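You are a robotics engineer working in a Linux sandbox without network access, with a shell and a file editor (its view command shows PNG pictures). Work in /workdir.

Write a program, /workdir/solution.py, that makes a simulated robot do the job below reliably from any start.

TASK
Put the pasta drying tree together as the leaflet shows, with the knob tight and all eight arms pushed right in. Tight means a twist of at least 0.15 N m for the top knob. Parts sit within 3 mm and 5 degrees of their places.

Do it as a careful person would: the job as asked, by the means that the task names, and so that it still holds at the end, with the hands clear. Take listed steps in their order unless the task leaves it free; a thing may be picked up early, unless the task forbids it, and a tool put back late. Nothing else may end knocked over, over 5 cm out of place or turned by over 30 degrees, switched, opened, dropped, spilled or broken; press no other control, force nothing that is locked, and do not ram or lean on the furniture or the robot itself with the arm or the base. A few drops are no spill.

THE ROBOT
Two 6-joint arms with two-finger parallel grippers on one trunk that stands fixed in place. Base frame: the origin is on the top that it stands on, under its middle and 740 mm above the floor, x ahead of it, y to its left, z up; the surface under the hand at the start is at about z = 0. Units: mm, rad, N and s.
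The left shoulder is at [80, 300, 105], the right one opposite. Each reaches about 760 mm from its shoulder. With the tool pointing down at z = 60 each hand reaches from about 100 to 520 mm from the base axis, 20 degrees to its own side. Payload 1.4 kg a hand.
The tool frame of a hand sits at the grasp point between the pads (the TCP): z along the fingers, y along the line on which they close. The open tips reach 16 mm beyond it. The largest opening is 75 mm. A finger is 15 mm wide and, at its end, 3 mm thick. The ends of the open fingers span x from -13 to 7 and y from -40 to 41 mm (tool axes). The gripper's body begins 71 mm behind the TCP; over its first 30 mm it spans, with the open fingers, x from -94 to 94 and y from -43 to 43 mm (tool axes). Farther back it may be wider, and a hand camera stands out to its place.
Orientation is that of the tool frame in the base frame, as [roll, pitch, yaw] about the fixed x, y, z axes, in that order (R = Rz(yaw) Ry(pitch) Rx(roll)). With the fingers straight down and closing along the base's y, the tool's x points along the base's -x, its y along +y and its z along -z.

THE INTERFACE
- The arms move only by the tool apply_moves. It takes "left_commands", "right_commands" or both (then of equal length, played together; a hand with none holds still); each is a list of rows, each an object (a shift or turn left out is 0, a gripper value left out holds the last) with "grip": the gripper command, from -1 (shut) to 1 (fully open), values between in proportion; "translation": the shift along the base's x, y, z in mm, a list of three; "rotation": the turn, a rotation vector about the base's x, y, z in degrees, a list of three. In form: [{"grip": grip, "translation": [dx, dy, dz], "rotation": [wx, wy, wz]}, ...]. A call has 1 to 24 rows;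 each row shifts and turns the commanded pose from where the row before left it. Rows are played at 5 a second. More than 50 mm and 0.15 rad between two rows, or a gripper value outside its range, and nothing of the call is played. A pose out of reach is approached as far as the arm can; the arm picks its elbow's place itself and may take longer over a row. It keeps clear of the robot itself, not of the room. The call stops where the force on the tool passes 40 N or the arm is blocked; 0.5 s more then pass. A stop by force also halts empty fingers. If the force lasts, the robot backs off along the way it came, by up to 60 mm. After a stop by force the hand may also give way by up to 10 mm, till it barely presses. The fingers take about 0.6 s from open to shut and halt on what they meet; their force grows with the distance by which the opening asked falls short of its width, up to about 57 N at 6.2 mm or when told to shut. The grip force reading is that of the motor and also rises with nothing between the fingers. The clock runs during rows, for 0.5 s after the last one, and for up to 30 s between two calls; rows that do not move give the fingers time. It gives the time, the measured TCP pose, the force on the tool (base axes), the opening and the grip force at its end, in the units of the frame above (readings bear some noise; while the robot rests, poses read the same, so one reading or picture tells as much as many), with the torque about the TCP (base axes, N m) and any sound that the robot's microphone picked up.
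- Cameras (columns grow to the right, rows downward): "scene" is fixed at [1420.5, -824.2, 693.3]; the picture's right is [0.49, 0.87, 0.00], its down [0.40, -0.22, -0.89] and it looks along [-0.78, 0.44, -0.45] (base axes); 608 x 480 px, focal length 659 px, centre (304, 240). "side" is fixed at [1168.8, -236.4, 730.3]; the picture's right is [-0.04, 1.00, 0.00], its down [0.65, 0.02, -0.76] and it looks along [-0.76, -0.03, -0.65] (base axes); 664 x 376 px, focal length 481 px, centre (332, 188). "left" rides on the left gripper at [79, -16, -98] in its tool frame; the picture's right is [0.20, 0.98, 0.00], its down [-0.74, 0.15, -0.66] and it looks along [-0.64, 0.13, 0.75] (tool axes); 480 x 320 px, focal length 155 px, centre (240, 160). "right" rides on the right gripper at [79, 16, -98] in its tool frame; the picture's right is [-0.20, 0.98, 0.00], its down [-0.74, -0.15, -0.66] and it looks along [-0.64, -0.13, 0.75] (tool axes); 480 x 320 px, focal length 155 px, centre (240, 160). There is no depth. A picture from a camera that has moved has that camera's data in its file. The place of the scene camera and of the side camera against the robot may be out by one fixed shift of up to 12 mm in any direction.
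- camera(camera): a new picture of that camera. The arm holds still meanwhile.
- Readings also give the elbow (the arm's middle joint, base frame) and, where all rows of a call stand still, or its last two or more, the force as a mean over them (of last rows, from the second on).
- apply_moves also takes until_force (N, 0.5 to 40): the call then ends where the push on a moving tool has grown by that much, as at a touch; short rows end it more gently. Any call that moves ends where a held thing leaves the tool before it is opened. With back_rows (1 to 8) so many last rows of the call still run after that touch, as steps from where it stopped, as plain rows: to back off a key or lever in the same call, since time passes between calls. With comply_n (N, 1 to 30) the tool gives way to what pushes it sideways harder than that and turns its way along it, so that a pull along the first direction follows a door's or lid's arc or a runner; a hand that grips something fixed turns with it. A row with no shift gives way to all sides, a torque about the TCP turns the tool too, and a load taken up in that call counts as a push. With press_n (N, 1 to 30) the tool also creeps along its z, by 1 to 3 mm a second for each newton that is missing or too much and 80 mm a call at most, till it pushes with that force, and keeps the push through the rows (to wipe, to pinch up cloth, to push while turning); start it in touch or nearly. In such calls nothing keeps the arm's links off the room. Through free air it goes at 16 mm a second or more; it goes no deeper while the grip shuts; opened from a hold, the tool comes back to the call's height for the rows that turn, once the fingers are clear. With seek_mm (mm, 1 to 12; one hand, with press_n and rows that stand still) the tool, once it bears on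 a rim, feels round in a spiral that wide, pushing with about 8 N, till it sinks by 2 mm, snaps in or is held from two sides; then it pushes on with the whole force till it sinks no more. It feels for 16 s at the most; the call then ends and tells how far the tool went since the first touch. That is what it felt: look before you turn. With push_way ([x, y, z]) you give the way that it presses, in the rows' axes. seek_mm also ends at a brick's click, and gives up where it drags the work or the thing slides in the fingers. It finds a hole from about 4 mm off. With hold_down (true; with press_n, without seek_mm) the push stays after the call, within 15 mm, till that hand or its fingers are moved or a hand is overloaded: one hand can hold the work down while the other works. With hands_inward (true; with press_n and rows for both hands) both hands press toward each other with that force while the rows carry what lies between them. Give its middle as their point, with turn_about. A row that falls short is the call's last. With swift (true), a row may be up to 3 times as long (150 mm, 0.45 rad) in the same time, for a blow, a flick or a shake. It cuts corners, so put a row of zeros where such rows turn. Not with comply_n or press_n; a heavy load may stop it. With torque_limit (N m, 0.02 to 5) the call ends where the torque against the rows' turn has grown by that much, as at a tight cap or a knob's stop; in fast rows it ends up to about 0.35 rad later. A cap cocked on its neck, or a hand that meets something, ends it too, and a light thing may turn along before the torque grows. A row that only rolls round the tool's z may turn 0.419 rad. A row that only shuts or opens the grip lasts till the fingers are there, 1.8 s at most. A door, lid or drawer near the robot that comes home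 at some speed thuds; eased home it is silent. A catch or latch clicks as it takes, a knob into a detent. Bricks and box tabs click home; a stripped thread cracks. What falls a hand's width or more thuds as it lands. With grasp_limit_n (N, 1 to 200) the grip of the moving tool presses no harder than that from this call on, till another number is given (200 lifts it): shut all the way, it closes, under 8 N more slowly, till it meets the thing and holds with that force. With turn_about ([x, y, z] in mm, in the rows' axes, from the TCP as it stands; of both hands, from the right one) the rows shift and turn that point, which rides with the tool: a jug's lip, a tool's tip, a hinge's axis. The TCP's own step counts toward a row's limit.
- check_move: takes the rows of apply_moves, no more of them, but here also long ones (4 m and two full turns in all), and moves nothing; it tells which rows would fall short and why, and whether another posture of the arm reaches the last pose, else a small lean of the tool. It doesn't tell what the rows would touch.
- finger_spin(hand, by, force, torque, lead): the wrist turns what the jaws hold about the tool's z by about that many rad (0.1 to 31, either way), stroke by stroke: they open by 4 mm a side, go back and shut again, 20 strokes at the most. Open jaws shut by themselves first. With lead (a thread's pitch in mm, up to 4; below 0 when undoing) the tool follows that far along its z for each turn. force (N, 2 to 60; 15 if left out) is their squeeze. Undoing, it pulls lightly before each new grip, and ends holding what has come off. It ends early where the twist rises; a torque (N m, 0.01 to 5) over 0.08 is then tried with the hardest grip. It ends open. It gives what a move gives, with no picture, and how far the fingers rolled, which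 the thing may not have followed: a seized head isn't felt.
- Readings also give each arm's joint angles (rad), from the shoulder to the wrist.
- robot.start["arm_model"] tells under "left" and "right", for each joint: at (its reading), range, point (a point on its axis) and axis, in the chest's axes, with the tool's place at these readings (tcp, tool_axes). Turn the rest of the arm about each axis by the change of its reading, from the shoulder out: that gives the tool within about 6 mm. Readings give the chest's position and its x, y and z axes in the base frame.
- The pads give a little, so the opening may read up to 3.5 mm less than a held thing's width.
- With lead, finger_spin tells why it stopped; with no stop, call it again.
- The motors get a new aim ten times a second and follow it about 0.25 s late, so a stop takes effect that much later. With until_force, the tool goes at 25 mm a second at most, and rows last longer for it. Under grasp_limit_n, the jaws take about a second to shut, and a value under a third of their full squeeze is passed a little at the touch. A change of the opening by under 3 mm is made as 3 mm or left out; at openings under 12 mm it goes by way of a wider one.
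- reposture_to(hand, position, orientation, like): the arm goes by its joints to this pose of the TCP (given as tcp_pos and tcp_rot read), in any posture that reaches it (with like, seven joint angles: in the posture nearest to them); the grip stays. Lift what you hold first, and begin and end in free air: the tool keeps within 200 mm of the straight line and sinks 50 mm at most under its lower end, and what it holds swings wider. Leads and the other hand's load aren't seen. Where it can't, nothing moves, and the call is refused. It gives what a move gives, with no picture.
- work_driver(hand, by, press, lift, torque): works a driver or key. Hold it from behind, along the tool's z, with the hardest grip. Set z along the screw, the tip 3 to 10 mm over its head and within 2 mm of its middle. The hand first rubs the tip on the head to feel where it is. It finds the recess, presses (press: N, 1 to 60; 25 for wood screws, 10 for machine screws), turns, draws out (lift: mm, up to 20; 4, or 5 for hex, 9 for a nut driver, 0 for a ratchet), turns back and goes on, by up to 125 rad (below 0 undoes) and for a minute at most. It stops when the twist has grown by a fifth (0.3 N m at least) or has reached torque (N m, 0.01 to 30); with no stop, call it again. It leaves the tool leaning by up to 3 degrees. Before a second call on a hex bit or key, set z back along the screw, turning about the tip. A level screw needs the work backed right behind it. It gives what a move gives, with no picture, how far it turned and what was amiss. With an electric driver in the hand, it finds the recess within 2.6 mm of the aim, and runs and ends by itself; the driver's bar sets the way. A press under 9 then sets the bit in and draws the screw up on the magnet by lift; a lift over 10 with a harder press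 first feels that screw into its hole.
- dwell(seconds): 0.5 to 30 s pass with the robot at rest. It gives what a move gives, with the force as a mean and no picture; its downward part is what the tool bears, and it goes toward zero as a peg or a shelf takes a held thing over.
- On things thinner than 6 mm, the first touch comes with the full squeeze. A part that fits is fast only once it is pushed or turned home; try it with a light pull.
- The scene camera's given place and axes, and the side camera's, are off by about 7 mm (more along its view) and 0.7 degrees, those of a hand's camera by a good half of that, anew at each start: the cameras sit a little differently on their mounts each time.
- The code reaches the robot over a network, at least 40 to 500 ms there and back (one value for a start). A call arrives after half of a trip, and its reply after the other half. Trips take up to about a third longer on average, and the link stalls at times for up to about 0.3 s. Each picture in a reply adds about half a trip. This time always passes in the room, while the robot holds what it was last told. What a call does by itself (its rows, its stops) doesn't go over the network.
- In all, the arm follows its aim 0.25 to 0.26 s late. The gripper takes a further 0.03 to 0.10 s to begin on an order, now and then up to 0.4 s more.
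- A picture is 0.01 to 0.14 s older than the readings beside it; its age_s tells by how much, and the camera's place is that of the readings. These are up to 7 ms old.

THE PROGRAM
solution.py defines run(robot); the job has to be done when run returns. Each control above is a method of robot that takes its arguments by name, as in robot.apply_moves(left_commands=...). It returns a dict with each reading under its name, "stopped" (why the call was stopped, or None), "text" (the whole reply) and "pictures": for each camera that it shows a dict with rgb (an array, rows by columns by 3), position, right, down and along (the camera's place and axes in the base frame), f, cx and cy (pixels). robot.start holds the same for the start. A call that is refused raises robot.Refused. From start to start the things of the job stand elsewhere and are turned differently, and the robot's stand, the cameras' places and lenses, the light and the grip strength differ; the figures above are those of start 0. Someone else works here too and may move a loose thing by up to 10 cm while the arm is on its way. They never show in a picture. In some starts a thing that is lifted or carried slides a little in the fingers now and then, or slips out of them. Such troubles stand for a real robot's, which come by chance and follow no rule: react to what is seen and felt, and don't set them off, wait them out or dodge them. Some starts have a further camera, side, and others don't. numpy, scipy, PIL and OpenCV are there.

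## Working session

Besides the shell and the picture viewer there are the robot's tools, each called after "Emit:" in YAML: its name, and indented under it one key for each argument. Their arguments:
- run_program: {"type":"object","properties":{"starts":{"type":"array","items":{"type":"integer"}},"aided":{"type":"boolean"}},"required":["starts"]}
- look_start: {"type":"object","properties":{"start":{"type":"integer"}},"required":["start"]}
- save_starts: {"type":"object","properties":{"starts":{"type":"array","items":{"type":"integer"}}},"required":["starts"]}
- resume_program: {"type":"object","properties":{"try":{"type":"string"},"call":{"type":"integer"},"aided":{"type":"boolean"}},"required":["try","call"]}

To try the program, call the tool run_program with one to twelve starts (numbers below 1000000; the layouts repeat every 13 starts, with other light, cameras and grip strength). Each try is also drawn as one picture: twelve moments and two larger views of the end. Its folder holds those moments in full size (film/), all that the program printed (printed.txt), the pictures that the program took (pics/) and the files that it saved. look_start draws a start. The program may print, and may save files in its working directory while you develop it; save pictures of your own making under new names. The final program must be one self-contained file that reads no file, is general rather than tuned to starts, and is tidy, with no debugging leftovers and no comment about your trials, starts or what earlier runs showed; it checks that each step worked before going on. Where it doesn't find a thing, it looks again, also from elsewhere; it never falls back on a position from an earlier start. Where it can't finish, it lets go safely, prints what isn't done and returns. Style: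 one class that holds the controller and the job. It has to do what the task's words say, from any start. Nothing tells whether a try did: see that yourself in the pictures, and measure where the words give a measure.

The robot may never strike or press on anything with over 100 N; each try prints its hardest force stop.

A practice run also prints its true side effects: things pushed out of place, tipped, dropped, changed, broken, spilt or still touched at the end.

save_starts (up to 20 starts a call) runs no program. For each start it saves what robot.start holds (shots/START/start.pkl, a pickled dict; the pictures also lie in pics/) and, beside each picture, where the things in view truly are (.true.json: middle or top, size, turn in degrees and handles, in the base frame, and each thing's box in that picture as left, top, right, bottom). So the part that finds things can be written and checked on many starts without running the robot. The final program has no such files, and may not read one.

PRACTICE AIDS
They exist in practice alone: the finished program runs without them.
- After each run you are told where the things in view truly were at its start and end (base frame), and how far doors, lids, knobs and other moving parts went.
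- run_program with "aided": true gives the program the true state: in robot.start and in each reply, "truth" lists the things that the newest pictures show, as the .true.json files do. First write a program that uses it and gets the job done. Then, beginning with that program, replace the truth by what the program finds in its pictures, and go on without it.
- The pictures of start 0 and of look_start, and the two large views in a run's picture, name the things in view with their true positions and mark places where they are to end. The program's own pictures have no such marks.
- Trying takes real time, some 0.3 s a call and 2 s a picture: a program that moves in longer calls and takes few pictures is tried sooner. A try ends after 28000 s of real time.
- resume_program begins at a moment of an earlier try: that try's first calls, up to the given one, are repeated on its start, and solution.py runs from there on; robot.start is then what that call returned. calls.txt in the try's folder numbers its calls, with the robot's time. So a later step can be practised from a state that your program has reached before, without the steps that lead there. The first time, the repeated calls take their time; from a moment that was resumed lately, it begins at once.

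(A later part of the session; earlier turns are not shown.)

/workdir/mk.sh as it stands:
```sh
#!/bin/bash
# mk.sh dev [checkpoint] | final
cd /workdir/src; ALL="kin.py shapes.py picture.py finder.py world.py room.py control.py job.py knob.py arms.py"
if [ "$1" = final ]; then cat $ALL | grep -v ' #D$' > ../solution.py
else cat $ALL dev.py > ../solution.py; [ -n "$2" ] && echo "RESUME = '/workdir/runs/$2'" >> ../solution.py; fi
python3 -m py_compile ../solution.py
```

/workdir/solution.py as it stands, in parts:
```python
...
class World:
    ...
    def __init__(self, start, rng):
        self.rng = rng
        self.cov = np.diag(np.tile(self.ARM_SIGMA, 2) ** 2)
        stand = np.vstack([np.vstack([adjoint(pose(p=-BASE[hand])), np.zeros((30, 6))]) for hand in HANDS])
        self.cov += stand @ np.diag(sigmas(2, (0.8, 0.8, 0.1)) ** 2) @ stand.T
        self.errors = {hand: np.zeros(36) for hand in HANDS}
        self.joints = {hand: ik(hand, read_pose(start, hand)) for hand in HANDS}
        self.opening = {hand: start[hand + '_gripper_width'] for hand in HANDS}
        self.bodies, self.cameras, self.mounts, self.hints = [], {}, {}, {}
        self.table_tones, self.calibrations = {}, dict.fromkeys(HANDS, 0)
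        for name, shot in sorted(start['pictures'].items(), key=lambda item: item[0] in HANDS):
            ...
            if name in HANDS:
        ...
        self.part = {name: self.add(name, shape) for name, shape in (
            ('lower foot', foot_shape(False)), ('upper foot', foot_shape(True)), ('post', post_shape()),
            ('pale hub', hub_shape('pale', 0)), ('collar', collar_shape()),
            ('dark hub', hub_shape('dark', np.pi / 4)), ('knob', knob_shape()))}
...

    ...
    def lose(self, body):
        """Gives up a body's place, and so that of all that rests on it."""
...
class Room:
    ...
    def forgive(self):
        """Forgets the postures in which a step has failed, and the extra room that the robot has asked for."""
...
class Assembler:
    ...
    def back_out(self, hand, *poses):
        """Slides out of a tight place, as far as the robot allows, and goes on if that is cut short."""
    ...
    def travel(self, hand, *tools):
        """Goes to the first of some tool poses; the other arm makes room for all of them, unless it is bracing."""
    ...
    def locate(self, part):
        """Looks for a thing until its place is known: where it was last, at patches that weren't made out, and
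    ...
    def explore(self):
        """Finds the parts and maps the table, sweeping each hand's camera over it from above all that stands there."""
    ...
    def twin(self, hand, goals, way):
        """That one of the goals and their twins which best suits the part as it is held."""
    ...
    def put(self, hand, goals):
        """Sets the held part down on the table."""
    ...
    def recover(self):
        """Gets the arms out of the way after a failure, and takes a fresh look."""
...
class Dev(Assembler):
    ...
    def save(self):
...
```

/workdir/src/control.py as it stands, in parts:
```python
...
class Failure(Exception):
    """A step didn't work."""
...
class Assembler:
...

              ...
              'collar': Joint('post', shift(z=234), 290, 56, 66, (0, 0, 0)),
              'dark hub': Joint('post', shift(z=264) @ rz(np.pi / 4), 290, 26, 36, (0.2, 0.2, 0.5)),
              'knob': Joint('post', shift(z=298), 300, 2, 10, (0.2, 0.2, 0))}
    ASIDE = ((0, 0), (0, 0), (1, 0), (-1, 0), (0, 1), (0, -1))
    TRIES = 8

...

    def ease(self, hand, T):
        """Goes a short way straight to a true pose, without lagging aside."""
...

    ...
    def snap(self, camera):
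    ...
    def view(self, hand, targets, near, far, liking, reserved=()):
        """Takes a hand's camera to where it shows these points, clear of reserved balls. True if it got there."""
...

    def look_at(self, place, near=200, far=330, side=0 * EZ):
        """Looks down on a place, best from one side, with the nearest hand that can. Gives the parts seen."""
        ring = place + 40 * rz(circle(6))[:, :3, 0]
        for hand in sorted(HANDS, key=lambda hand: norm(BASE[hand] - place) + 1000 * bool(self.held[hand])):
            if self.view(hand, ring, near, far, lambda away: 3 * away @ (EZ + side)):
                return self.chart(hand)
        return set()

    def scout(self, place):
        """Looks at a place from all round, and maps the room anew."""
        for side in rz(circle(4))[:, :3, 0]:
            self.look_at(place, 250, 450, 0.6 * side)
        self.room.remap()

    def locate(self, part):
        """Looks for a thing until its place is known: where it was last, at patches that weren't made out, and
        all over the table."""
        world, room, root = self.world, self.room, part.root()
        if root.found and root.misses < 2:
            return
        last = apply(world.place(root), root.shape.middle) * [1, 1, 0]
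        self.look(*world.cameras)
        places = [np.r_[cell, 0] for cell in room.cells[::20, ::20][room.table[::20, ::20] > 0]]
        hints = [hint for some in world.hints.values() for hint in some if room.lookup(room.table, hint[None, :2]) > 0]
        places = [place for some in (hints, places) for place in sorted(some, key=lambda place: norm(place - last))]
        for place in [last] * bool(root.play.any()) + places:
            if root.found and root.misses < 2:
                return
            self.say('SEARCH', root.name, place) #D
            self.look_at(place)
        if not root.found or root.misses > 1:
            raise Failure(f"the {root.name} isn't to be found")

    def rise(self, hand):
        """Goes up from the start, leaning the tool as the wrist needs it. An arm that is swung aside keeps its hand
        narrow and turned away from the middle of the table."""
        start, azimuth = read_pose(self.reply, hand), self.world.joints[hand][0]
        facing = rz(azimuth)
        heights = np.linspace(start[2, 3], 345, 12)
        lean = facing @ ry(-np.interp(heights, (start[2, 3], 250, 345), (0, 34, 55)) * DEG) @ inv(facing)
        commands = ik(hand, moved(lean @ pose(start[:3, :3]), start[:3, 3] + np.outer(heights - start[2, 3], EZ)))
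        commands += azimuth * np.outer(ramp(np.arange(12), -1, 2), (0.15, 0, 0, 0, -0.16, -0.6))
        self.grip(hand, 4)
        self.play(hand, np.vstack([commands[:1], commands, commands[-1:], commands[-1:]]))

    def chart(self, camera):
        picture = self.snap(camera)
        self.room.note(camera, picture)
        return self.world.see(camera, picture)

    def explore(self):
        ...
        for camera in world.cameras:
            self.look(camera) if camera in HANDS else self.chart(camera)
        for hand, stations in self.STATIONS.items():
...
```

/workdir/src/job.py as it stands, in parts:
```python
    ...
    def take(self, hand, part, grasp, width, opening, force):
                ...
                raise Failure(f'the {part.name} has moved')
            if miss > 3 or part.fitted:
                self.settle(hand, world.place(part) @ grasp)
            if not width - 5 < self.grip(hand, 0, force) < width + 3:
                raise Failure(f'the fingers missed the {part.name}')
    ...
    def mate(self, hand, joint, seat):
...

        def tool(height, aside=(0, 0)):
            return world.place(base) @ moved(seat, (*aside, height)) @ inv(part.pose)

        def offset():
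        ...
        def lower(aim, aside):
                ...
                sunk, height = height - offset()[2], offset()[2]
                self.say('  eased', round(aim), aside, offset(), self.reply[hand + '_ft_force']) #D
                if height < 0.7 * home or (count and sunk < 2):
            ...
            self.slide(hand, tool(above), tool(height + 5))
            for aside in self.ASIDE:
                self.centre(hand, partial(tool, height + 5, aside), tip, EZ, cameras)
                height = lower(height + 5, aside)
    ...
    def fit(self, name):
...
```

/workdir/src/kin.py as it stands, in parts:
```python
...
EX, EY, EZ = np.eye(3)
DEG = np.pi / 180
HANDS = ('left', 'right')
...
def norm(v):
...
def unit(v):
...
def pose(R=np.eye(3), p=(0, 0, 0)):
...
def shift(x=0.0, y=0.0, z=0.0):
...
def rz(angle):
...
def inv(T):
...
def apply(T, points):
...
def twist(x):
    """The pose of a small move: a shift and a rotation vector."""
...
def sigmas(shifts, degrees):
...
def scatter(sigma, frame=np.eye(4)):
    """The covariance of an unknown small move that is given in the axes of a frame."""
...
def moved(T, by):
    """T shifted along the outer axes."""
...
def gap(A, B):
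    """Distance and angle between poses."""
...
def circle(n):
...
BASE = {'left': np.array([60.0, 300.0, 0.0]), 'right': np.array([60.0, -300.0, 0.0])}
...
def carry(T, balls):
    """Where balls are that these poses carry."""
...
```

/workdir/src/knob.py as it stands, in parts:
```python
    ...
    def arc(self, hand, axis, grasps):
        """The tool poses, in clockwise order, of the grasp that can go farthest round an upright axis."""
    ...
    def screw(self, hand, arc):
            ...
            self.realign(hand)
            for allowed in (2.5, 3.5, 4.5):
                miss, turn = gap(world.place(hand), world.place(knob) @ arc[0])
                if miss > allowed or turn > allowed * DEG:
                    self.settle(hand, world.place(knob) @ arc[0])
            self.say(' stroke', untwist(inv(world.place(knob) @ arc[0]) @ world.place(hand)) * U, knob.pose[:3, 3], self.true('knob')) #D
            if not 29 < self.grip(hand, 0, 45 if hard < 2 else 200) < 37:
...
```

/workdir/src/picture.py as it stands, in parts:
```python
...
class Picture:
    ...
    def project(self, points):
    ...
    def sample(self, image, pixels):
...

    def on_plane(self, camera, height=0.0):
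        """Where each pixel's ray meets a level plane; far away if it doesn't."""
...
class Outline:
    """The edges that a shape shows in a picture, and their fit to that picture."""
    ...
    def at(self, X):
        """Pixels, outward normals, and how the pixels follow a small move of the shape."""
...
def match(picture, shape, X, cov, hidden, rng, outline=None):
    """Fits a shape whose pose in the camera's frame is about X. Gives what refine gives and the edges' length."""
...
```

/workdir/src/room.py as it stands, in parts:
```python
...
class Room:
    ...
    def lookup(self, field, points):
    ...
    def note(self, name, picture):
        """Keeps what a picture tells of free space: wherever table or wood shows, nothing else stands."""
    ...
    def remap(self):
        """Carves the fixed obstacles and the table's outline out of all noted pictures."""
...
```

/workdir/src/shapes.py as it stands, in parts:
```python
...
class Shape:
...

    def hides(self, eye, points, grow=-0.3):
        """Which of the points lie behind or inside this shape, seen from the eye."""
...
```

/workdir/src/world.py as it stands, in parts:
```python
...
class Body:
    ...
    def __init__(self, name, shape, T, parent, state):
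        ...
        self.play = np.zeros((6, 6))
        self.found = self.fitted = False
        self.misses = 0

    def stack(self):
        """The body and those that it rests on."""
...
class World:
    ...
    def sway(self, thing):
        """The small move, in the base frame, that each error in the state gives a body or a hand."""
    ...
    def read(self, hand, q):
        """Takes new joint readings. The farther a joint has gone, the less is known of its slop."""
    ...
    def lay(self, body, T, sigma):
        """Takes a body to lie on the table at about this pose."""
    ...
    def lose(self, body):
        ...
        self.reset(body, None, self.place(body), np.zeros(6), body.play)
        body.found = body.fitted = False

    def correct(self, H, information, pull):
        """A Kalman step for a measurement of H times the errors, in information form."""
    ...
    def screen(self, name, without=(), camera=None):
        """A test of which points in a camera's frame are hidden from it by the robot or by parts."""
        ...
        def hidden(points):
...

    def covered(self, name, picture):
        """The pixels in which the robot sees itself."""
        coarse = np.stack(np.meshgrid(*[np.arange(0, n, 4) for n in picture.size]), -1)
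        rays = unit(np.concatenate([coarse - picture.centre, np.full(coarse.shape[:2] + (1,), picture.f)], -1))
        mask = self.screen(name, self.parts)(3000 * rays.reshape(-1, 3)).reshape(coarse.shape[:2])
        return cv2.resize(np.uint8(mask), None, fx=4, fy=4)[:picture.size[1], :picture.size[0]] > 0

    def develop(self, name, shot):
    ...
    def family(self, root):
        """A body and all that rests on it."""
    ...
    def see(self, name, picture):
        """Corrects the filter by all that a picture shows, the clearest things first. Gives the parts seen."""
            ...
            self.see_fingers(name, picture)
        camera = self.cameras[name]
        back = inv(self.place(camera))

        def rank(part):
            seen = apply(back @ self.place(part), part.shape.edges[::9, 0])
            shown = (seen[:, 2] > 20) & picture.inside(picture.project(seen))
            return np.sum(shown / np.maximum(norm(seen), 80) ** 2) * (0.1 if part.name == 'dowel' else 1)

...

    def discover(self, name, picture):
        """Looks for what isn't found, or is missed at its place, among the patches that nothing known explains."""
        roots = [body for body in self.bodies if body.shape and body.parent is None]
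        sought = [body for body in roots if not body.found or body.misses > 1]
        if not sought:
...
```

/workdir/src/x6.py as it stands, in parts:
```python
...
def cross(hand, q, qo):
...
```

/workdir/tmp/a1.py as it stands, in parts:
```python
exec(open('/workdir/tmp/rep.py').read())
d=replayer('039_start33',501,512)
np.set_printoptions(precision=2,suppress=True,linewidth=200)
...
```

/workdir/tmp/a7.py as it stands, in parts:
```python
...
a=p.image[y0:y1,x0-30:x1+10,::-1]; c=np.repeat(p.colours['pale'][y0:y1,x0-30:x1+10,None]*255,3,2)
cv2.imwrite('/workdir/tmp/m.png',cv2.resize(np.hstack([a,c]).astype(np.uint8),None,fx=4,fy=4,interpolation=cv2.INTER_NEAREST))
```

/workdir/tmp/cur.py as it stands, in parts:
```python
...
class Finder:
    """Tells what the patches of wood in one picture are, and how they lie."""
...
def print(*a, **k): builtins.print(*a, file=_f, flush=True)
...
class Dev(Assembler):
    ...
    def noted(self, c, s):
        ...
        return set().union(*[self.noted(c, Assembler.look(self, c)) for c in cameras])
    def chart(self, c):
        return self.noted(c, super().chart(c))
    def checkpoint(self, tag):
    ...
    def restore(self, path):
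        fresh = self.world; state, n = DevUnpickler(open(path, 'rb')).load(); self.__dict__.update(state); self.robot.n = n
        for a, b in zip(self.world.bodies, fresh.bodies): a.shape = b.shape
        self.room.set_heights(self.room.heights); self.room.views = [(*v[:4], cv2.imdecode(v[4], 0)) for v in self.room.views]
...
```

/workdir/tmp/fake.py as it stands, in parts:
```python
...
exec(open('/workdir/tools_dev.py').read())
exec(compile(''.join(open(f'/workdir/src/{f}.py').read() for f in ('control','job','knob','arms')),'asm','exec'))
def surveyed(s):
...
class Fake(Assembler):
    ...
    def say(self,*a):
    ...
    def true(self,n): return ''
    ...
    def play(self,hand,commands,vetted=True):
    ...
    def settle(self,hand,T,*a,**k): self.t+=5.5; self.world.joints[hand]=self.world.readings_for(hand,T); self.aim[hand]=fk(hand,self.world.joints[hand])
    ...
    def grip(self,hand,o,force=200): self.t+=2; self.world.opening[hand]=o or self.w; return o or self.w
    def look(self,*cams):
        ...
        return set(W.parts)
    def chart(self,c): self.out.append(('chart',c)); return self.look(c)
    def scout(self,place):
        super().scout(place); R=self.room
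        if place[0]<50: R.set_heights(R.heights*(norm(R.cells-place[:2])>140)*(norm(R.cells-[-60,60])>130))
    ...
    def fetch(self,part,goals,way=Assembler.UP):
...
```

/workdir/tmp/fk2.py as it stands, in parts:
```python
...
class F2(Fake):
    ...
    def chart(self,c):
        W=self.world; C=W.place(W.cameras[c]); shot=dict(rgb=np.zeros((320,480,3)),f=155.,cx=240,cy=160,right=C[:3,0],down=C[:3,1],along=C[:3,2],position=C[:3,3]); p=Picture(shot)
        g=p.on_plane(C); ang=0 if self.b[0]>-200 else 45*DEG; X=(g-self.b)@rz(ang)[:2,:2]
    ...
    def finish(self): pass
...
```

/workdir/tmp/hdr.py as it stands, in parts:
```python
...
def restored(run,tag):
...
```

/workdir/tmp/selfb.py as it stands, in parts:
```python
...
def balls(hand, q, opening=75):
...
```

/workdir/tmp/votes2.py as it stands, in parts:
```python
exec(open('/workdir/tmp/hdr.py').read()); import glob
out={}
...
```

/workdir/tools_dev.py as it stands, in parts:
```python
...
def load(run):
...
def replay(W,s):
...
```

```bash
cd /workdir && cat > tmp/ed.py <<'E'
def sub(f,a,b,n=1):
    f='/workdir/src/'+f+'.py'; s=open(f).read(); assert s.count(a)==n,(f,a,s.count(a)); open(f,'w').write(s.replace(a,b))
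def add(f,b): open('/workdir/src/'+f+'.py','a').write(b)
E
python3 - <<'E'
exec(open('/workdir/tmp/ed.py').read())
# --- covered moves to Picture
sub('world','''    def covered(self, name, picture):
        """The pixels in which the robot sees itself."""
        coarse = np.stack(np.meshgrid(*[np.arange(0, n, 4) for n in picture.size]), -1)
        rays = unit(np.concatenate([coarse - picture.centre, np.full(coarse.shape[:2] + (1,), picture.f)], -1))
        mask = self.screen(name, self.parts)(3000 * rays.reshape(-1, 3)).reshape(coarse.shape[:2])
        return cv2.resize(np.uint8(mask), None, fx=4, fy=4)[:picture.size[1], :picture.size[0]] > 0
''','''    def covered(self, name, picture):
        """The pixels in which the robot sees itself."""
        return picture.covered(self.screen(name, self.parts), 4)
''')
sub('picture','''    def on_plane(self, camera, height=0.0):''','''    def covered(self, hidden, step):
        """The pixels behind which points are hidden, tried in steps of some pixels."""
        coarse = np.stack(np.meshgrid(*[np.arange(0, n, step) for n in self.size]), -1)
        rays = unit(np.concatenate([coarse - self.centre, np.full(coarse.shape[:2] + (1,), self.f)], -1))
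        mask = hidden(3000 * rays.reshape(-1, 3)).reshape(coarse.shape[:2])
        return cv2.resize(np.uint8(mask), None, fx=step, fy=step)[:self.size[1], :self.size[0]] > 0

    def on_plane(self, camera, height=0.0):''')
sub('shapes','''    def hides(self, eye, points, grow=-0.3):''','''    def probes(self, rng):
        """Some points inside the shape and on its edges."""
        points = rng.uniform(self.corners.min(0), self.corners.max(0), (400, 3))
        inside = np.all(np.tensordot(points, self.planes[..., :3], (1, 2)) < self.planes[..., 3], 2).any(1)
        return np.vstack([points[inside][:90], rng.choice(self.edges[:, 0], 40)])

    def hides(self, eye, points, grow=-0.3):''')
add('finder','''
    def votes(self, points, colour):
        """What the picture says of rows of points: 1 if stray wood of a colour shows there, -2 if the table does."""
        picture, seen = self.picture, apply(inv(self.camera), points)
        stray = cv2.dilate(np.uint8(picture.covered(self.hidden, 2)), np.ones((3, 3))) == 0
        signs, pixels = (picture.colours[colour] - 2 * picture.colours['table']) * stray, picture.project(seen)
        return picture.sample(signs, pixels.clip(-1, 1000)) * picture.inside(pixels) * (seen[..., 2] > 20)


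def rummage(shape, finders, place, rng):
    """The pose, in whatever attitude, in which a shape fills the stray wood that several pictures show near a place,
    and lies on their edges. None if there is no such pose."""
    cell, size, corner = 3.0, (180, 180, 42), place - [270, 270, 6]
    space = corner + cell * np.moveaxis(np.indices(size), 0, -1)
    votes = np.mean([finder.votes(space.reshape(size[0], -1, 3), shape.colour) for finder in finders], 0).reshape(size)
    votes[..., :2] = -2
    if not np.any(votes > 0.4):
        return None
    probes, centred = shape.probes(rng) - shape.middle, shift(*-shape.middle)

    def fill(T):
        cells = np.moveaxis((carry(T, probes) - corner) / cell, -1, 0)
        return ndimage.map_coordinates(votes, cells, order=1, mode='nearest').mean(-1)
    seeds = pose(Rotation.random(20000, rng).as_matrix(), rng.choice(space[votes > 0.4], 20000))
    poses = seeds[np.argsort(-fill(seeds))[:50]]
    reach = np.r_[1, 1, 1, 1 / np.sqrt(np.mean(norm(np.cross(probes[:, None], np.eye(3))) ** 2, 0))]
    for step in np.geomspace(9, 0.6, 18):
        moves = twist(np.vstack([np.zeros(6), step * reach * rng.standard_normal((50, 6))]))
        trials = poses[:, None] @ moves
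        poses = trials[np.arange(len(poses)), fill(trials).argmax(1)]
    best, cov = (0.6, None), scatter(sigmas(2, np.minimum(1.5 * reach[3:] / DEG, 6)), inv(centred))
    for T in poses[np.argsort(-fill(poses))[:25:2]]:
        fits = [fit for finder in finders
                if (fit := match(finder.picture, shape, inv(finder.camera) @ T @ centred, cov, finder.hidden, rng))]
        RUMMAGED.append((fill(T), [round(fit[1], 2) for fit in fits], T @ centred)) #D
        if len(fits) > 1 and fill(T) > 0.25:
            share = np.average([fit[1] for fit in fits], weights=[fit[4] for fit in fits])
            x = np.linalg.solve(sum(fit[2] for fit in fits) + np.linalg.inv(cov), sum(fit[3] for fit in fits))
            best = max(best, (share, T @ centred @ twist(x)), key=lambda scored: scored[0])
    return best[1]
RUMMAGED = [] #D
''')
sub('world','''        self.found = self.fitted = False
        self.misses = 0
''','''        self.found = self.fitted = self.strayed = False
        self.misses = 0

    @property
    def known(self):
        return self.found and self.misses < 2
''')
sub('world','''        body.found = body.fitted = False

    def correct''','''        body.found, body.fitted, body.strayed = False, False, True

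    def correct''')
sub('world',"sought = [body for body in roots if not body.found or body.misses > 1]","sought = [body for body in roots if not body.known]")
sub('world','''        camera = self.cameras[name]
        unsure = [part for root in sought for part in self.family(root)]

        def finder():
            J = self.sway(camera)
            return Finder(picture, self.place(camera), J @ self.cov @ J.T, self.screen(name, unsure))
''','''        camera = self.cameras[name]
        unsure = [part for root in sought for part in self.family(root)]
        finder = partial(self.finder, name, picture, unsure)
''')
sub('world','''    def discover(self, name, picture):''','''    def finder(self, name, picture, sought):
        camera, J = self.cameras[name], self.sway(self.cameras[name])
        return Finder(picture, self.place(camera), J @ self.cov @ J.T, self.screen(name, sought))

    def discover(self, name, picture):''')
c='control'
sub(c,'''    def look_at(self, place, near=200, far=330, side=0 * EZ):
        """Looks down on a place, best from one side, with the nearest hand that can. Gives the parts seen."""
        ring = place + 40 * rz(circle(6))[:, :3, 0]
        for hand in sorted(HANDS, key=lambda hand: norm(BASE[hand] - place) + 1000 * bool(self.held[hand])):
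            if self.view(hand, ring, near, far, lambda away: 3 * away @ (EZ + side)):
                return self.chart(hand)
        return set()

    def scout(self, place):
        """Looks at a place from all round, and maps the room anew."""
        for side in rz(circle(4))[:, :3, 0]:
            self.look_at(place, 250, 450, 0.6 * side)
        self.room.remap()
''','''    def overlook(self, place, near, far, side=0 * EZ):
        """Takes the nearest hand that can to where it looks down on a place, best from one side. Gives that hand."""
        ring = place + 40 * rz(circle(6))[:, :3, 0]
        hands = sorted(HANDS, key=lambda hand: norm(BASE[hand] - place) + 1000 * bool(self.held[hand]))
        return next((hand for hand in hands if self.view(hand, ring, near, far, lambda away: 3 * away @ (EZ + side))), None)

    def look_at(self, place, near=200, far=330):
        """Looks down on a place; gives the parts seen."""
        hand = self.overlook(place, near, far)
        return self.chart(hand, self.snap(hand)) if hand else set()

    def scout(self, place, near=250, far=450, sought=()):
        """Looks at a place from all round, and maps the room anew. Gives a finder for each picture."""
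        finders = []
        for side in rz(circle(4))[:, :3, 0]:
            if hand := self.overlook(place, near, far, 0.6 * side):
                self.chart(hand, picture := self.snap(hand))
                finders.append(self.world.finder(hand, picture, sought))
        self.room.remap()
        return finders
''')
sub(c,'''        """Looks for a thing until its place is known: where it was last, at patches that weren't made out, and
        all over the table."""
        world, room, root = self.world, self.room, part.root()
        if root.found and root.misses < 2:
            return
        last = apply(world.place(root), root.shape.middle) * [1, 1, 0]
        self.look(*world.cameras)
        places = [np.r_[cell, 0] for cell in room.cells[::20, ::20][room.table[::20, ::20] > 0]]
        hints = [hint for some in world.hints.values() for hint in some if room.lookup(room.table, hint[None, :2]) > 0]
        places = [place for some in (hints, places) for place in sorted(some, key=lambda place: norm(place - last))]
        for place in [last] * bool(root.play.any()) + places:
            if root.found and root.misses < 2:
                return
            self.say('SEARCH', root.name, place) #D
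            self.look_at(place)
        if not root.found or root.misses > 1:
            raise Failure(f"the {root.name} isn't to be found")
''','''        """Looks for a thing until its place is known: where it was last, at patches that weren't made out, and
        all over the table. A part that has strayed may lean on others, and is looked at from all round."""
        world, room, root = self.world, self.room, part.root()
        if root.known and not root.strayed:
            return
        last = apply(world.place(root), root.shape.middle) * [1, 1, 0]
        self.look(*world.cameras)
        cells = [np.r_[cell, 0] for cell in room.cells[::20, ::20][room.table[::20, ::20] > 0]]
        hints = [hint for some in world.hints.values() for hint in some if room.lookup(room.table, hint[None, :2]) > 0]
        hints, cells = (sorted(some, key=lambda place: norm(place - last)) for some in (hints, cells))
        likely = [last] * root.strayed + hints
        for i, place in enumerate(likely + cells):
            self.say('SEARCH', root.name, place, root.known) #D
            if not root.known:
                self.look_at(place)
            if root.strayed and len(world.family(root)) == 1 and (root.known or i < min(3, len(likely))):
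                self.trace(root, apply(world.place(root), root.shape.middle) if root.known else place)
            if root.known:
                root.strayed = False
                return
        raise Failure(f"the {root.name} isn't to be found")

    def trace(self, part, place):
        """Finds how a part lies near a place, even if it isn't flat on the table."""
        finders = self.scout(place * [1, 1, 0], 200, 330, [part])
        T = rummage(part.shape, finders, place * [1, 1, 0], self.rng) if finders else None
        self.say('TRACE', part.name, part.known, len(finders), T is not None and (apply(T, part.shape.middle), T[2, :3])) #D
        if T is not None:
            self.world.lay(part, T, sigmas(2.5, 3))
            self.look_at(apply(T, part.shape.middle), 150, 250)
''')
sub(c,'''    def chart(self, camera):
        picture = self.snap(camera)
        self.room.note(camera, picture)
''','''    def chart(self, camera, picture):
        self.room.note(camera, picture)
''')
sub(c,"self.look(camera) if camera in HANDS else self.chart(camera)","self.look(camera) if camera in HANDS else self.chart(camera, self.snap(camera))")
sub(c,"                    self.chart(hand)\n","                    self.chart(hand, self.snap(hand))\n")
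sub('dev','''    def chart(self, c):
        return self.noted(c, super().chart(c))''','''    def chart(self, c, p):
        return self.noted(c, super().chart(c, p))''')
sub('dev',"for a, b in zip(self.world.bodies, fresh.bodies): a.shape = b.shape","for a, b in zip(self.world.bodies, fresh.bodies): a.shape = b.shape; a.__dict__.setdefault('strayed', not a.found and a.play.any())")
# --- take / screw
sub(c,'''    def ease(self, hand, T):''','''    def home_in(self, hand, T, *limits):
        """Settles at a true pose once for each limit that the hand is farther off than, in mm or in degrees."""
        for limit in limits:
            miss, turn = gap(self.world.place(hand), T)
            if miss > limit or turn > limit * DEG:
                self.settle(hand, T)

    def ease(self, hand, T):''')
sub('job','''            if miss > 3 or part.fitted:
                self.settle(hand, world.place(part) @ grasp)
''','''            self.home_in(hand, world.place(part) @ grasp, 0 if part.fitted else 3, 3.5, 4)
''')
sub('knob','''            for allowed in (2.5, 3.5, 4.5):
                miss, turn = gap(world.place(hand), world.place(knob) @ arc[0])
                if miss > allowed or turn > allowed * DEG:
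                    self.settle(hand, world.place(knob) @ arc[0])
''','''            self.home_in(hand, world.place(knob) @ arc[0], 2.5, 3.5, 4.5)
''')
# --- mate pattern
sub(c,"    ASIDE = ((0, 0), (0, 0), (1, 0), (-1, 0), (0, 1), (0, -1))","    ASIDE = np.array([0, 0, 1.5, -1.5, 1.2j, -1.2j, 3, -3])  # along and across the line of sight")
sub('job','''        def tool(height, aside=(0, 0)):
            return world.place(base) @ moved(seat, (*aside, height)) @ inv(part.pose)
''','''        def tool(height, aside=0j):
            return world.place(base) @ moved(seat, (aside.real, aside.imag, height)) @ inv(part.pose)
''')
sub('job','''            for aside in self.ASIDE:
''','''            sight = complex(*apply(inv(world.place(base)), world.place(world.cameras[cameras[-1]])[:3, 3])[:2])
            for aside in self.ASIDE * sight / abs(sight):
''')
sub('job',"self.say('  eased', round(aim), aside, offset()","self.say('  eased', round(aim), np.round(aside, 1), offset()")
E
./mk.sh dev; sed -i "s/    def chart(self,c): self.out.append(('chart',c)); return self.look(c)/    def chart(self,c,p): self.out.append(('chart',c)); return self.look(c)\n    def snap(self,c): return None/; s/    def scout(self,place):/    def scout(self,place,*a):/; s/super().scout(place); R=self.room/super().scout(place,*a); R=self.room/" tmp/fake.py; grep -n "chart\|scout" tmp/fk2.py
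cat > tmp/rm1.py <<'E'
# offline rummage on the search pictures of 039_start33
exec(open('/workdir/tmp/hdr.py').read())
d=restored('039_start33',513); W=d.world; L=load('039_start33'); part=W.part['dark hub']
F={}
for i in range(172,176):
    s=L['shots'][i-1]; p=replay(W,s); W.see(s['cam'],p); F[i]=W.finder(s['cam'],p,[part]); print(i,s['cam'],F[i].camera[:3,3])
t=time.time(); T=rummage(part.shape,list(F.values()),np.array([656,-328,0.]),d.rng); print(time.time()-t)
for f,s,X in RUMMAGED: print('%.2f'%f,s,apply(X,part.shape.middle),X[2,:3])
print(apply(T,part.shape.middle),T[2,:3])
ims=[]
for i,f in F.items():
    im=cv2.resize(np.uint8(f.picture.image[...,::-1]),None,fx=3,fy=3); o=Outline(f.picture,part.shape,inv(f.camera)@T,f.hidden); px=o.at(inv(f.camera)@T)[0]
    for u in px: cv2.circle(im,tuple(np.round((u+.5)*3-.5).astype(int)),1,(0,0,255),-1)
    c=(px.mean(0)*3).astype(int).clip(150,[1290,810]); ims.append(im[c[1]-150:c[1]+150,c[0]-150:c[0]+150])
cv2.imwrite('/workdir/tmp/m.png',np.hstack(ims))
E
./py tmp/rm1.py
```

```text
1:"""fk2.py [-v] RUN[:step text]... : dry run of one step from a real checkpoint, with synthetic scouting pictures"""
11:    scout=Assembler.scout
15:    def chart(self,c):
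20:        p.colours=dict(table=table*1.,wood=0.*table,robot=0.*table); self.room.note(c,p); return super().chart(c)
172 right [ 628.01 -308.21  195.96]
173 right [ 604.62 -451.63  201.41]
174 right [ 619.52 -391.08  215.77]
175 right [ 606.03 -326.84  203.03]
3.05625581741333
0.22 [0.23, 0.07, 0.18, 0.15] [ 648.37 -418.57   32.94] [ 0.88 -0.14 -0.45]
0.22 [0.14, 0.11, 0.13, 0.07] [ 649.87 -415.69   31.59] [ 0.97  0.01 -0.25]
0.22 [0.14, 0.11, 0.2, 0.1] [ 650.16 -414.58   32.17] [ 0.98 -0.01 -0.22]
0.21 [0.18, 0.03, 0.08, 0.13] [ 648.2  -418.06   29.58] [-1.    0.   -0.02]
0.21 [0.15, 0.12, 0.09, 0.17] [ 644.69 -419.3    31.96] [-0.77  0.54  0.35]
0.20 [0.13, 0.06, 0.09, 0.19] [ 644.85 -418.72   32.  ] [-0.77  0.53  0.36]
0.20 [0.14, 0.09, 0.09, 0.15] [ 644.56 -419.92   32.32] [-0.76  0.53  0.37]
0.20 [0.24, 0.09, 0.18, 0.1] [ 650.72 -414.47   32.12] [-0.9   0.24 -0.36]
0.20 [0.27, 0.09, 0.11, 0.19] [ 644.96 -414.71   35.12] [ 0.78 -0.2   0.59]
0.20 [0.19, 0.07, 0.15, 0.13] [ 652.07 -412.06   32.67] [-0.79  0.35 -0.5 ]
0.19 [0.14, 0.03, 0.09, 0.07] [ 651.61 -416.14   31.29] [-0.09 -1.   -0.03]
0.19 [0.17, 0.07, 0.06, 0.11] [ 639.92 -421.08   28.12] [-0.02  0.81  0.58]
0.18 [0.34, 0.1, 0.15, 0.18] [ 636.53 -421.02   34.3 ] [-0.13 -0.96  0.24]Traceback (most recent call last):
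  File "/workdir/tmp/rm1.py", line 9, in <module>
    print(apply(T,part.shape.middle),T[2,:3])
          ~~~~~^^^^^^^^^^^^^^^^^^^^^
  File "/workdir/solution.py", line 81, in apply
    return np.asarray(points, float) @ T[:3, :3].T + T[:3, 3]
                                       ~^^^^^^^^
TypeError: 'NoneType' object is not subscriptable
```

View /workdir/tmp/m.png

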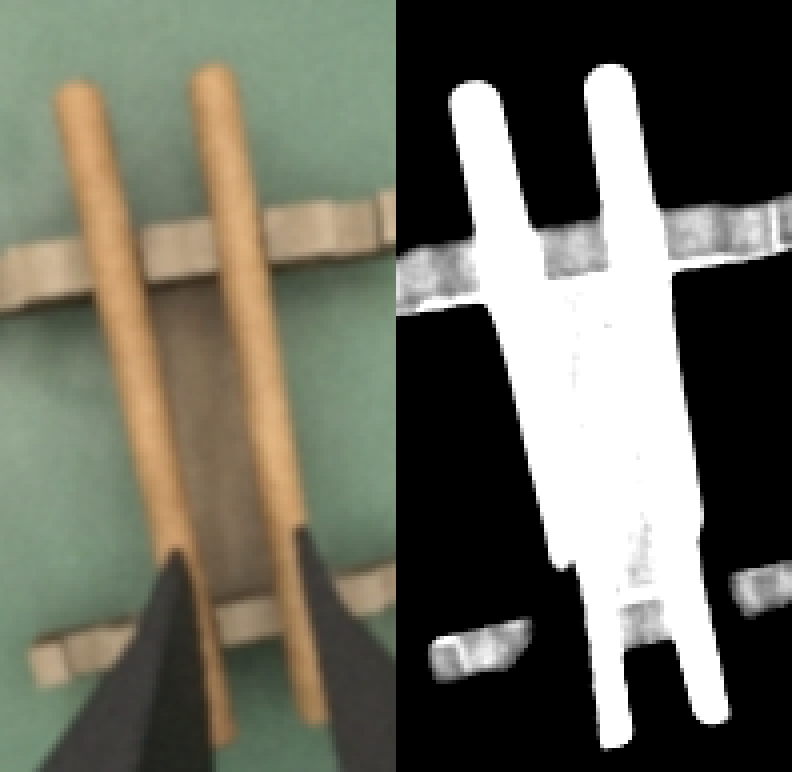

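```bash
cd /workdir && cat > tmp/rm2.py <<'E'
exec(open('/workdir/tmp/hdr.py').read())
d=restored('039_start33',513); W=d.world; L=load('039_start33'); part=W.part['dark hub']
ims=[]
for i in range(172,176):
    s=L['shots'][i-1]; p=replay(W,s); print([x.name for x in W.see(s['cam'],p)]); f=W.finder(s['cam'],p,[part])
    stray=cv2.dilate(np.uint8(p.covered(f.hidden,2)),np.ones((3,3)))==0
    sg=(p.colours['dark']-2*p.colours['table'])*stray
    c=p.project(apply(inv(f.camera),[652,-416,25.])).astype(int).clip(60,[420,260])
    a=np.uint8(p.image[...,::-1]); b=np.repeat(np.uint8((sg+2)*85)[...,None],3,2)
    ims.append(np.vstack([cv2.resize(x[c[1]-60:c[1]+60,c[0]-60:c[0]+60],None,fx=3,fy=3) for x in (a,b)]))
cv2.imwrite('/workdir/tmp/m.png',np.hstack(ims))
E
./py tmp/rm2.py
```

```text
[]
[]
[]
[]
```

View /workdir/tmp/m.png

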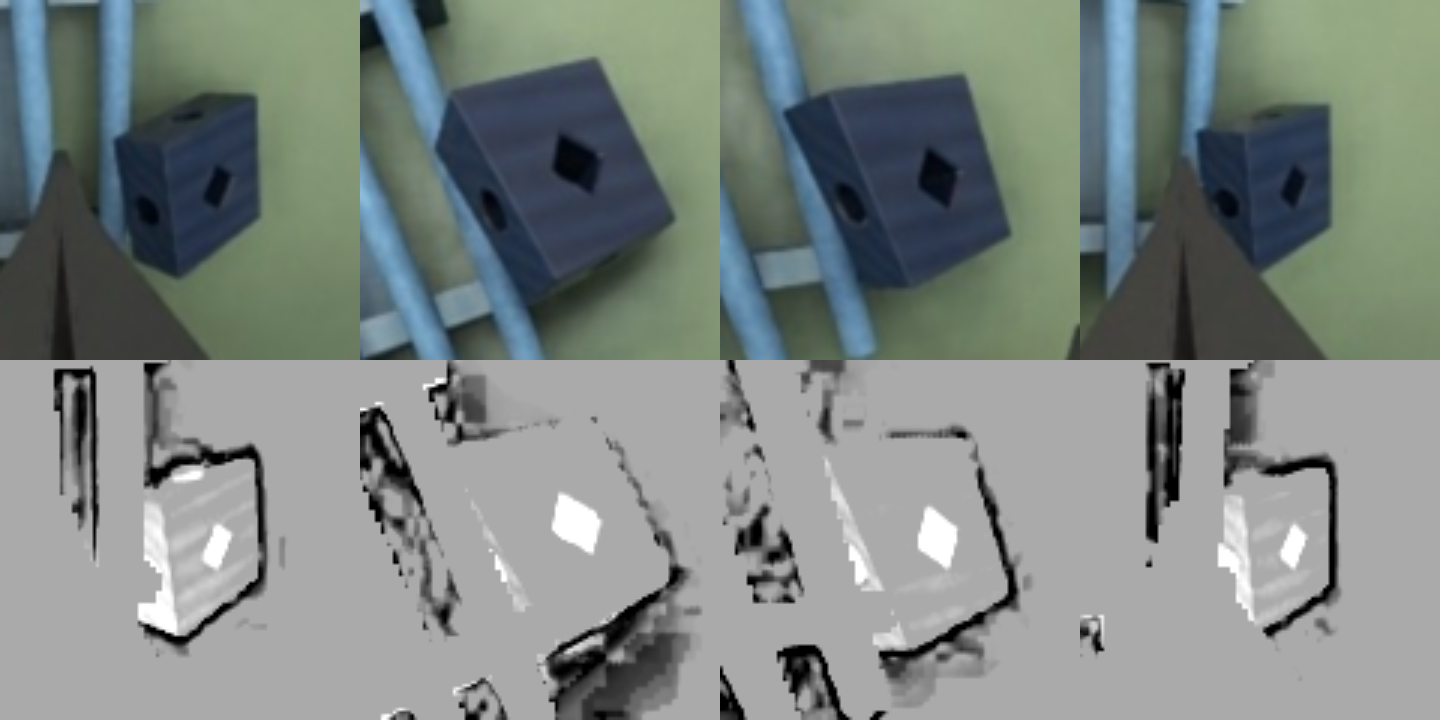

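```bash
cd /workdir && sed -i "s/s=L\['shots'\]\[i-1\]; p=replay/s=L['shots'][i-1]; s['rgb']=s['rgb'][...,::-1]; p=replay/" tmp/rm1.py && ./py tmp/rm1.py
```

```text
172 right [ 628.04 -308.85  197.28]
173 right [ 604.78 -449.79  203.8 ]
174 right [ 619.25 -389.81  217.89]
175 right [ 605.48 -327.28  204.75]
3.13873028755188
0.86 [0.56, 0.88, 0.97, 0.83] [ 659.74 -423.2    27.08] [ 0.05 -0.8  -0.6 ]
0.85 [0.91, 0.96, 0.96, 0.83] [ 660.5  -421.18   26.61] [-0.05 -0.5   0.86]
0.85 [0.48, 0.23, 0.35, 0.38] [ 658.57 -422.63   27.61] [ 0.08 -0.87 -0.48]
0.85 [0.91, 0.97, 0.97, 0.82] [ 660.48 -420.61   28.06] [-0.61  0.08  0.79]
0.85 [0.91, 0.95, 0.97, 0.82] [ 659.21 -420.17   28.85] [-0.63  0.08  0.77]
0.85 [0.91, 0.95, 0.97, 0.82] [ 658.32 -423.36   28.92] [ 0.66 -0.01  0.75]
0.85 [0.91, 0.95, 0.97, 0.83] [ 658.26 -423.2    29.13] [ 0.66 -0.03  0.75]
0.84 [0.91, 0.97, 0.96, 0.83] [ 656.58 -419.56   26.88] [-0.01  0.54 -0.84]
0.84 [0.91, 0.96, 0.96, 0.83] [ 656.42 -418.76   27.18] [-0.02  0.53 -0.84]
0.83 [0.42, 0.37, 0.29, 0.46] [ 650.83 -421.16   36.53] [0.31 0.84 0.45]
0.83 [0.41, 0.31, 0.29, 0.44] [ 650.97 -421.83   35.6 ] [0.24 0.85 0.47]
0.82 [0.5, 0.97, 0.97, 0.58] [ 656.92 -422.48   29.5 ] [-0.78 -0.03 -0.62]
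0.82 [0.41, 0.54, 0.84, 0.4] [ 653.71 -422.07   32.29] [-0.75 -0.19 -0.64]
[ 657.98 -420.23   25.68] [ 0.01  0.44 -0.9 ]
```

View /workdir/tmp/m.png

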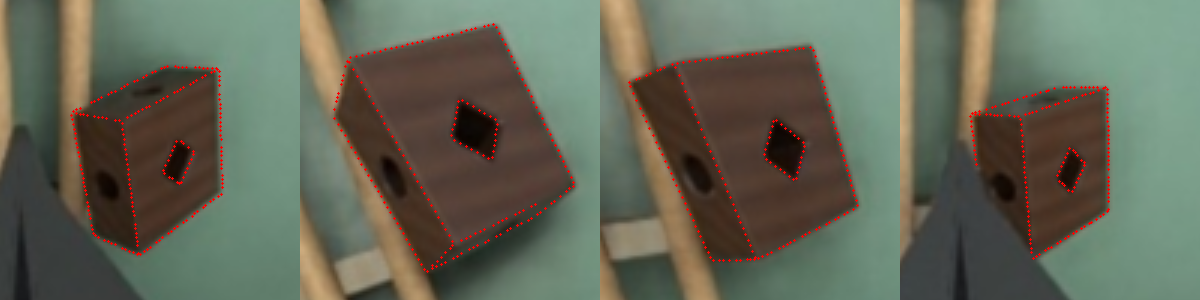

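```bash
cd /workdir
cat > src/lab.py <<'E'


class Lab(Dev):
    """practice only: leaves parts leaning on other things, then finds and takes them again"""
    def checkpoint(self, tag):
        if getattr(self, 'mark', False): super().checkpoint(tag)
    def retry(self, what, f, n=4):
        for i in range(n):
            try:
                if i: self.recover()
                self.working = None
                r = f(); self.room.forgive(); self.say('OK', what, i + 1); return r or True
            except Failure as e: self.say('FAILURE', what, e)
    def assemble(self):
        W = self.world; self.explore()
        for b in W.bodies:
            if b.shape: self.retry('locate', partial(self.locate, b), 2)
        self.site = shift(2000, 0); rng = np.random.default_rng(int(abs(self.robot.start['pictures']['scene']['position'][0]) * 10))
        names = list(rng.permutation(['upper foot', 'post', 'pale hub', 'dark hub', 'collar', 'knob', 'dowel', 'dowel']))
        for name in names:
            if self.robot.t > 1500: break
            part = W.part.get(name) or W.dowels[rng.integers(8)]
            others = [p for p in W.parts if p is not part and p.name not in ('dowel', 'knob', 'collar') and 230 < min(norm(W.place(p)[:3, 3] - b) for b in BASE.values()) < 560]
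            def lean():
                self.locate(part)
                n = 300; o = others[rng.integers(len(others))]; c = apply(W.place(o), o.shape.balls[rng.integers(len(o.shape.balls), size=n), :3]) * [1, 1, 0]
                c[:, :2] += rng.normal(0, 1, (n, 2)) * {'upper foot': 45, 'post': 50, 'dowel': 30}.get(name, 16)
                c = c[self.room.lookup(self.room.table, c[:, :2]) > (130 if name in ('upper foot', 'post') else 80)][:4]
                if not len(c): raise Failure('no place')
                goals = pose(p=c + (38 + rng.uniform(0, 40)) * EZ) @ rz(rng.uniform(0, 6.3, len(c))) @ part.shape.rests[0]
                hand = self.fetch(part, goals); goal = self.twin(hand, goals, self.UP)
                self.travel(hand, goal @ inv(part.pose)); self.say('LEAVE', name, 'over', o.name, apply(goal, part.shape.middle))
                self.held[hand] = None; W.lose(part); self.grip(hand, 75); self.back_out(hand, moved(W.place(hand), 45 * EZ))
            if not self.retry('lean ' + name, lean, 2): continue
            self.mark = True; self.checkpoint(self.robot.n); self.mark = False
            def again():
                self.locate(part); T = W.place(part); m = apply(T, part.shape.middle)
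                self.say('LOCATED', name, m, T[2, :3], min(self.true(name), key=lambda t: norm(np.array(t[0]) - m), default=None))
                spots = self.spots(part, 40); self.put(self.fetch(part, spots), spots)
            self.recover()
            self.retry('again ' + name, again)
        self.finish()

def run(robot):
    d = Lab(robot)
    try: d.assemble()
    except Exception: print(traceback.format_exc())
    finally: d.save()
E
./mk.sh dev && cat src/lab.py >> solution.py && python3 -m py_compile solution.py && sed -i 's/    def chart(self,c):$/    def chart(self,c,p=None):/; s/return super().chart(c)/return super().chart(c,p)/' tmp/fk2.py && timeout 500 ./py tmp/fake.py 4 7 | cut -c1-700
```

```text
== 4 cpu 127 robot 1624 site 290 -115 0[] | lower foot:r 4.0 | upper foot:r 4.2 | unwatched upper foot | post:r 4.3 | pale hub:l 15.6/13.9 | pale hub:r 4.5 | collar:r 6.1 | dark hub:r 5.9 | knob:r 3.4 | first turn 11 | TIGHTEN left 23 -10.9 | TIGHTEN right 20 -13.5 | arc 20 | Pp1<4 13 | dowel:l 5.8 | Pp3<5 11 | dowel:l 7.3 | Pp2<0 8 | dowel:r 6.1 | Pp0<2 8 | dowel:r 7.7 | Pd1<6 8 | dowel:l 5.7 | Pd3<7 8 | dowel:l 5.9 | unwatched dowel | Pd2<1 6 | dowel:r 5.6 | Pd0<3 6 | dowel:r 6.0 | cr | cr
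== 7 cpu 118 robot 1102 site 395 -115 59[] | lower foot:r 5.2 | upper foot:r 5.3 | post:r 4.0 | pale hub:r 11.3 | collar:r 6.1 | dark hub:r 10.7 | knob:r 6.9 | first turn 7 | TIGHTEN left 23 -4.8 | TIGHTEN right 22 4.3 | arc 23 | Pp1<3 12 | dowel:l 4.4 | Pp0<2 12 | dowel:r 6.5 | Pp3<0 12 | dowel:l 5.4 | Pp2<7 12 | dowel:r 9.2 | Pd2<1 12 | dowel:l 4.2 | Pd1<6 13 | dowel:r 7.0 | Pd0<5 13 | dowel:r 13.0 | Pd3<4 9 | dowel:r 8.3 | cr | cr
```

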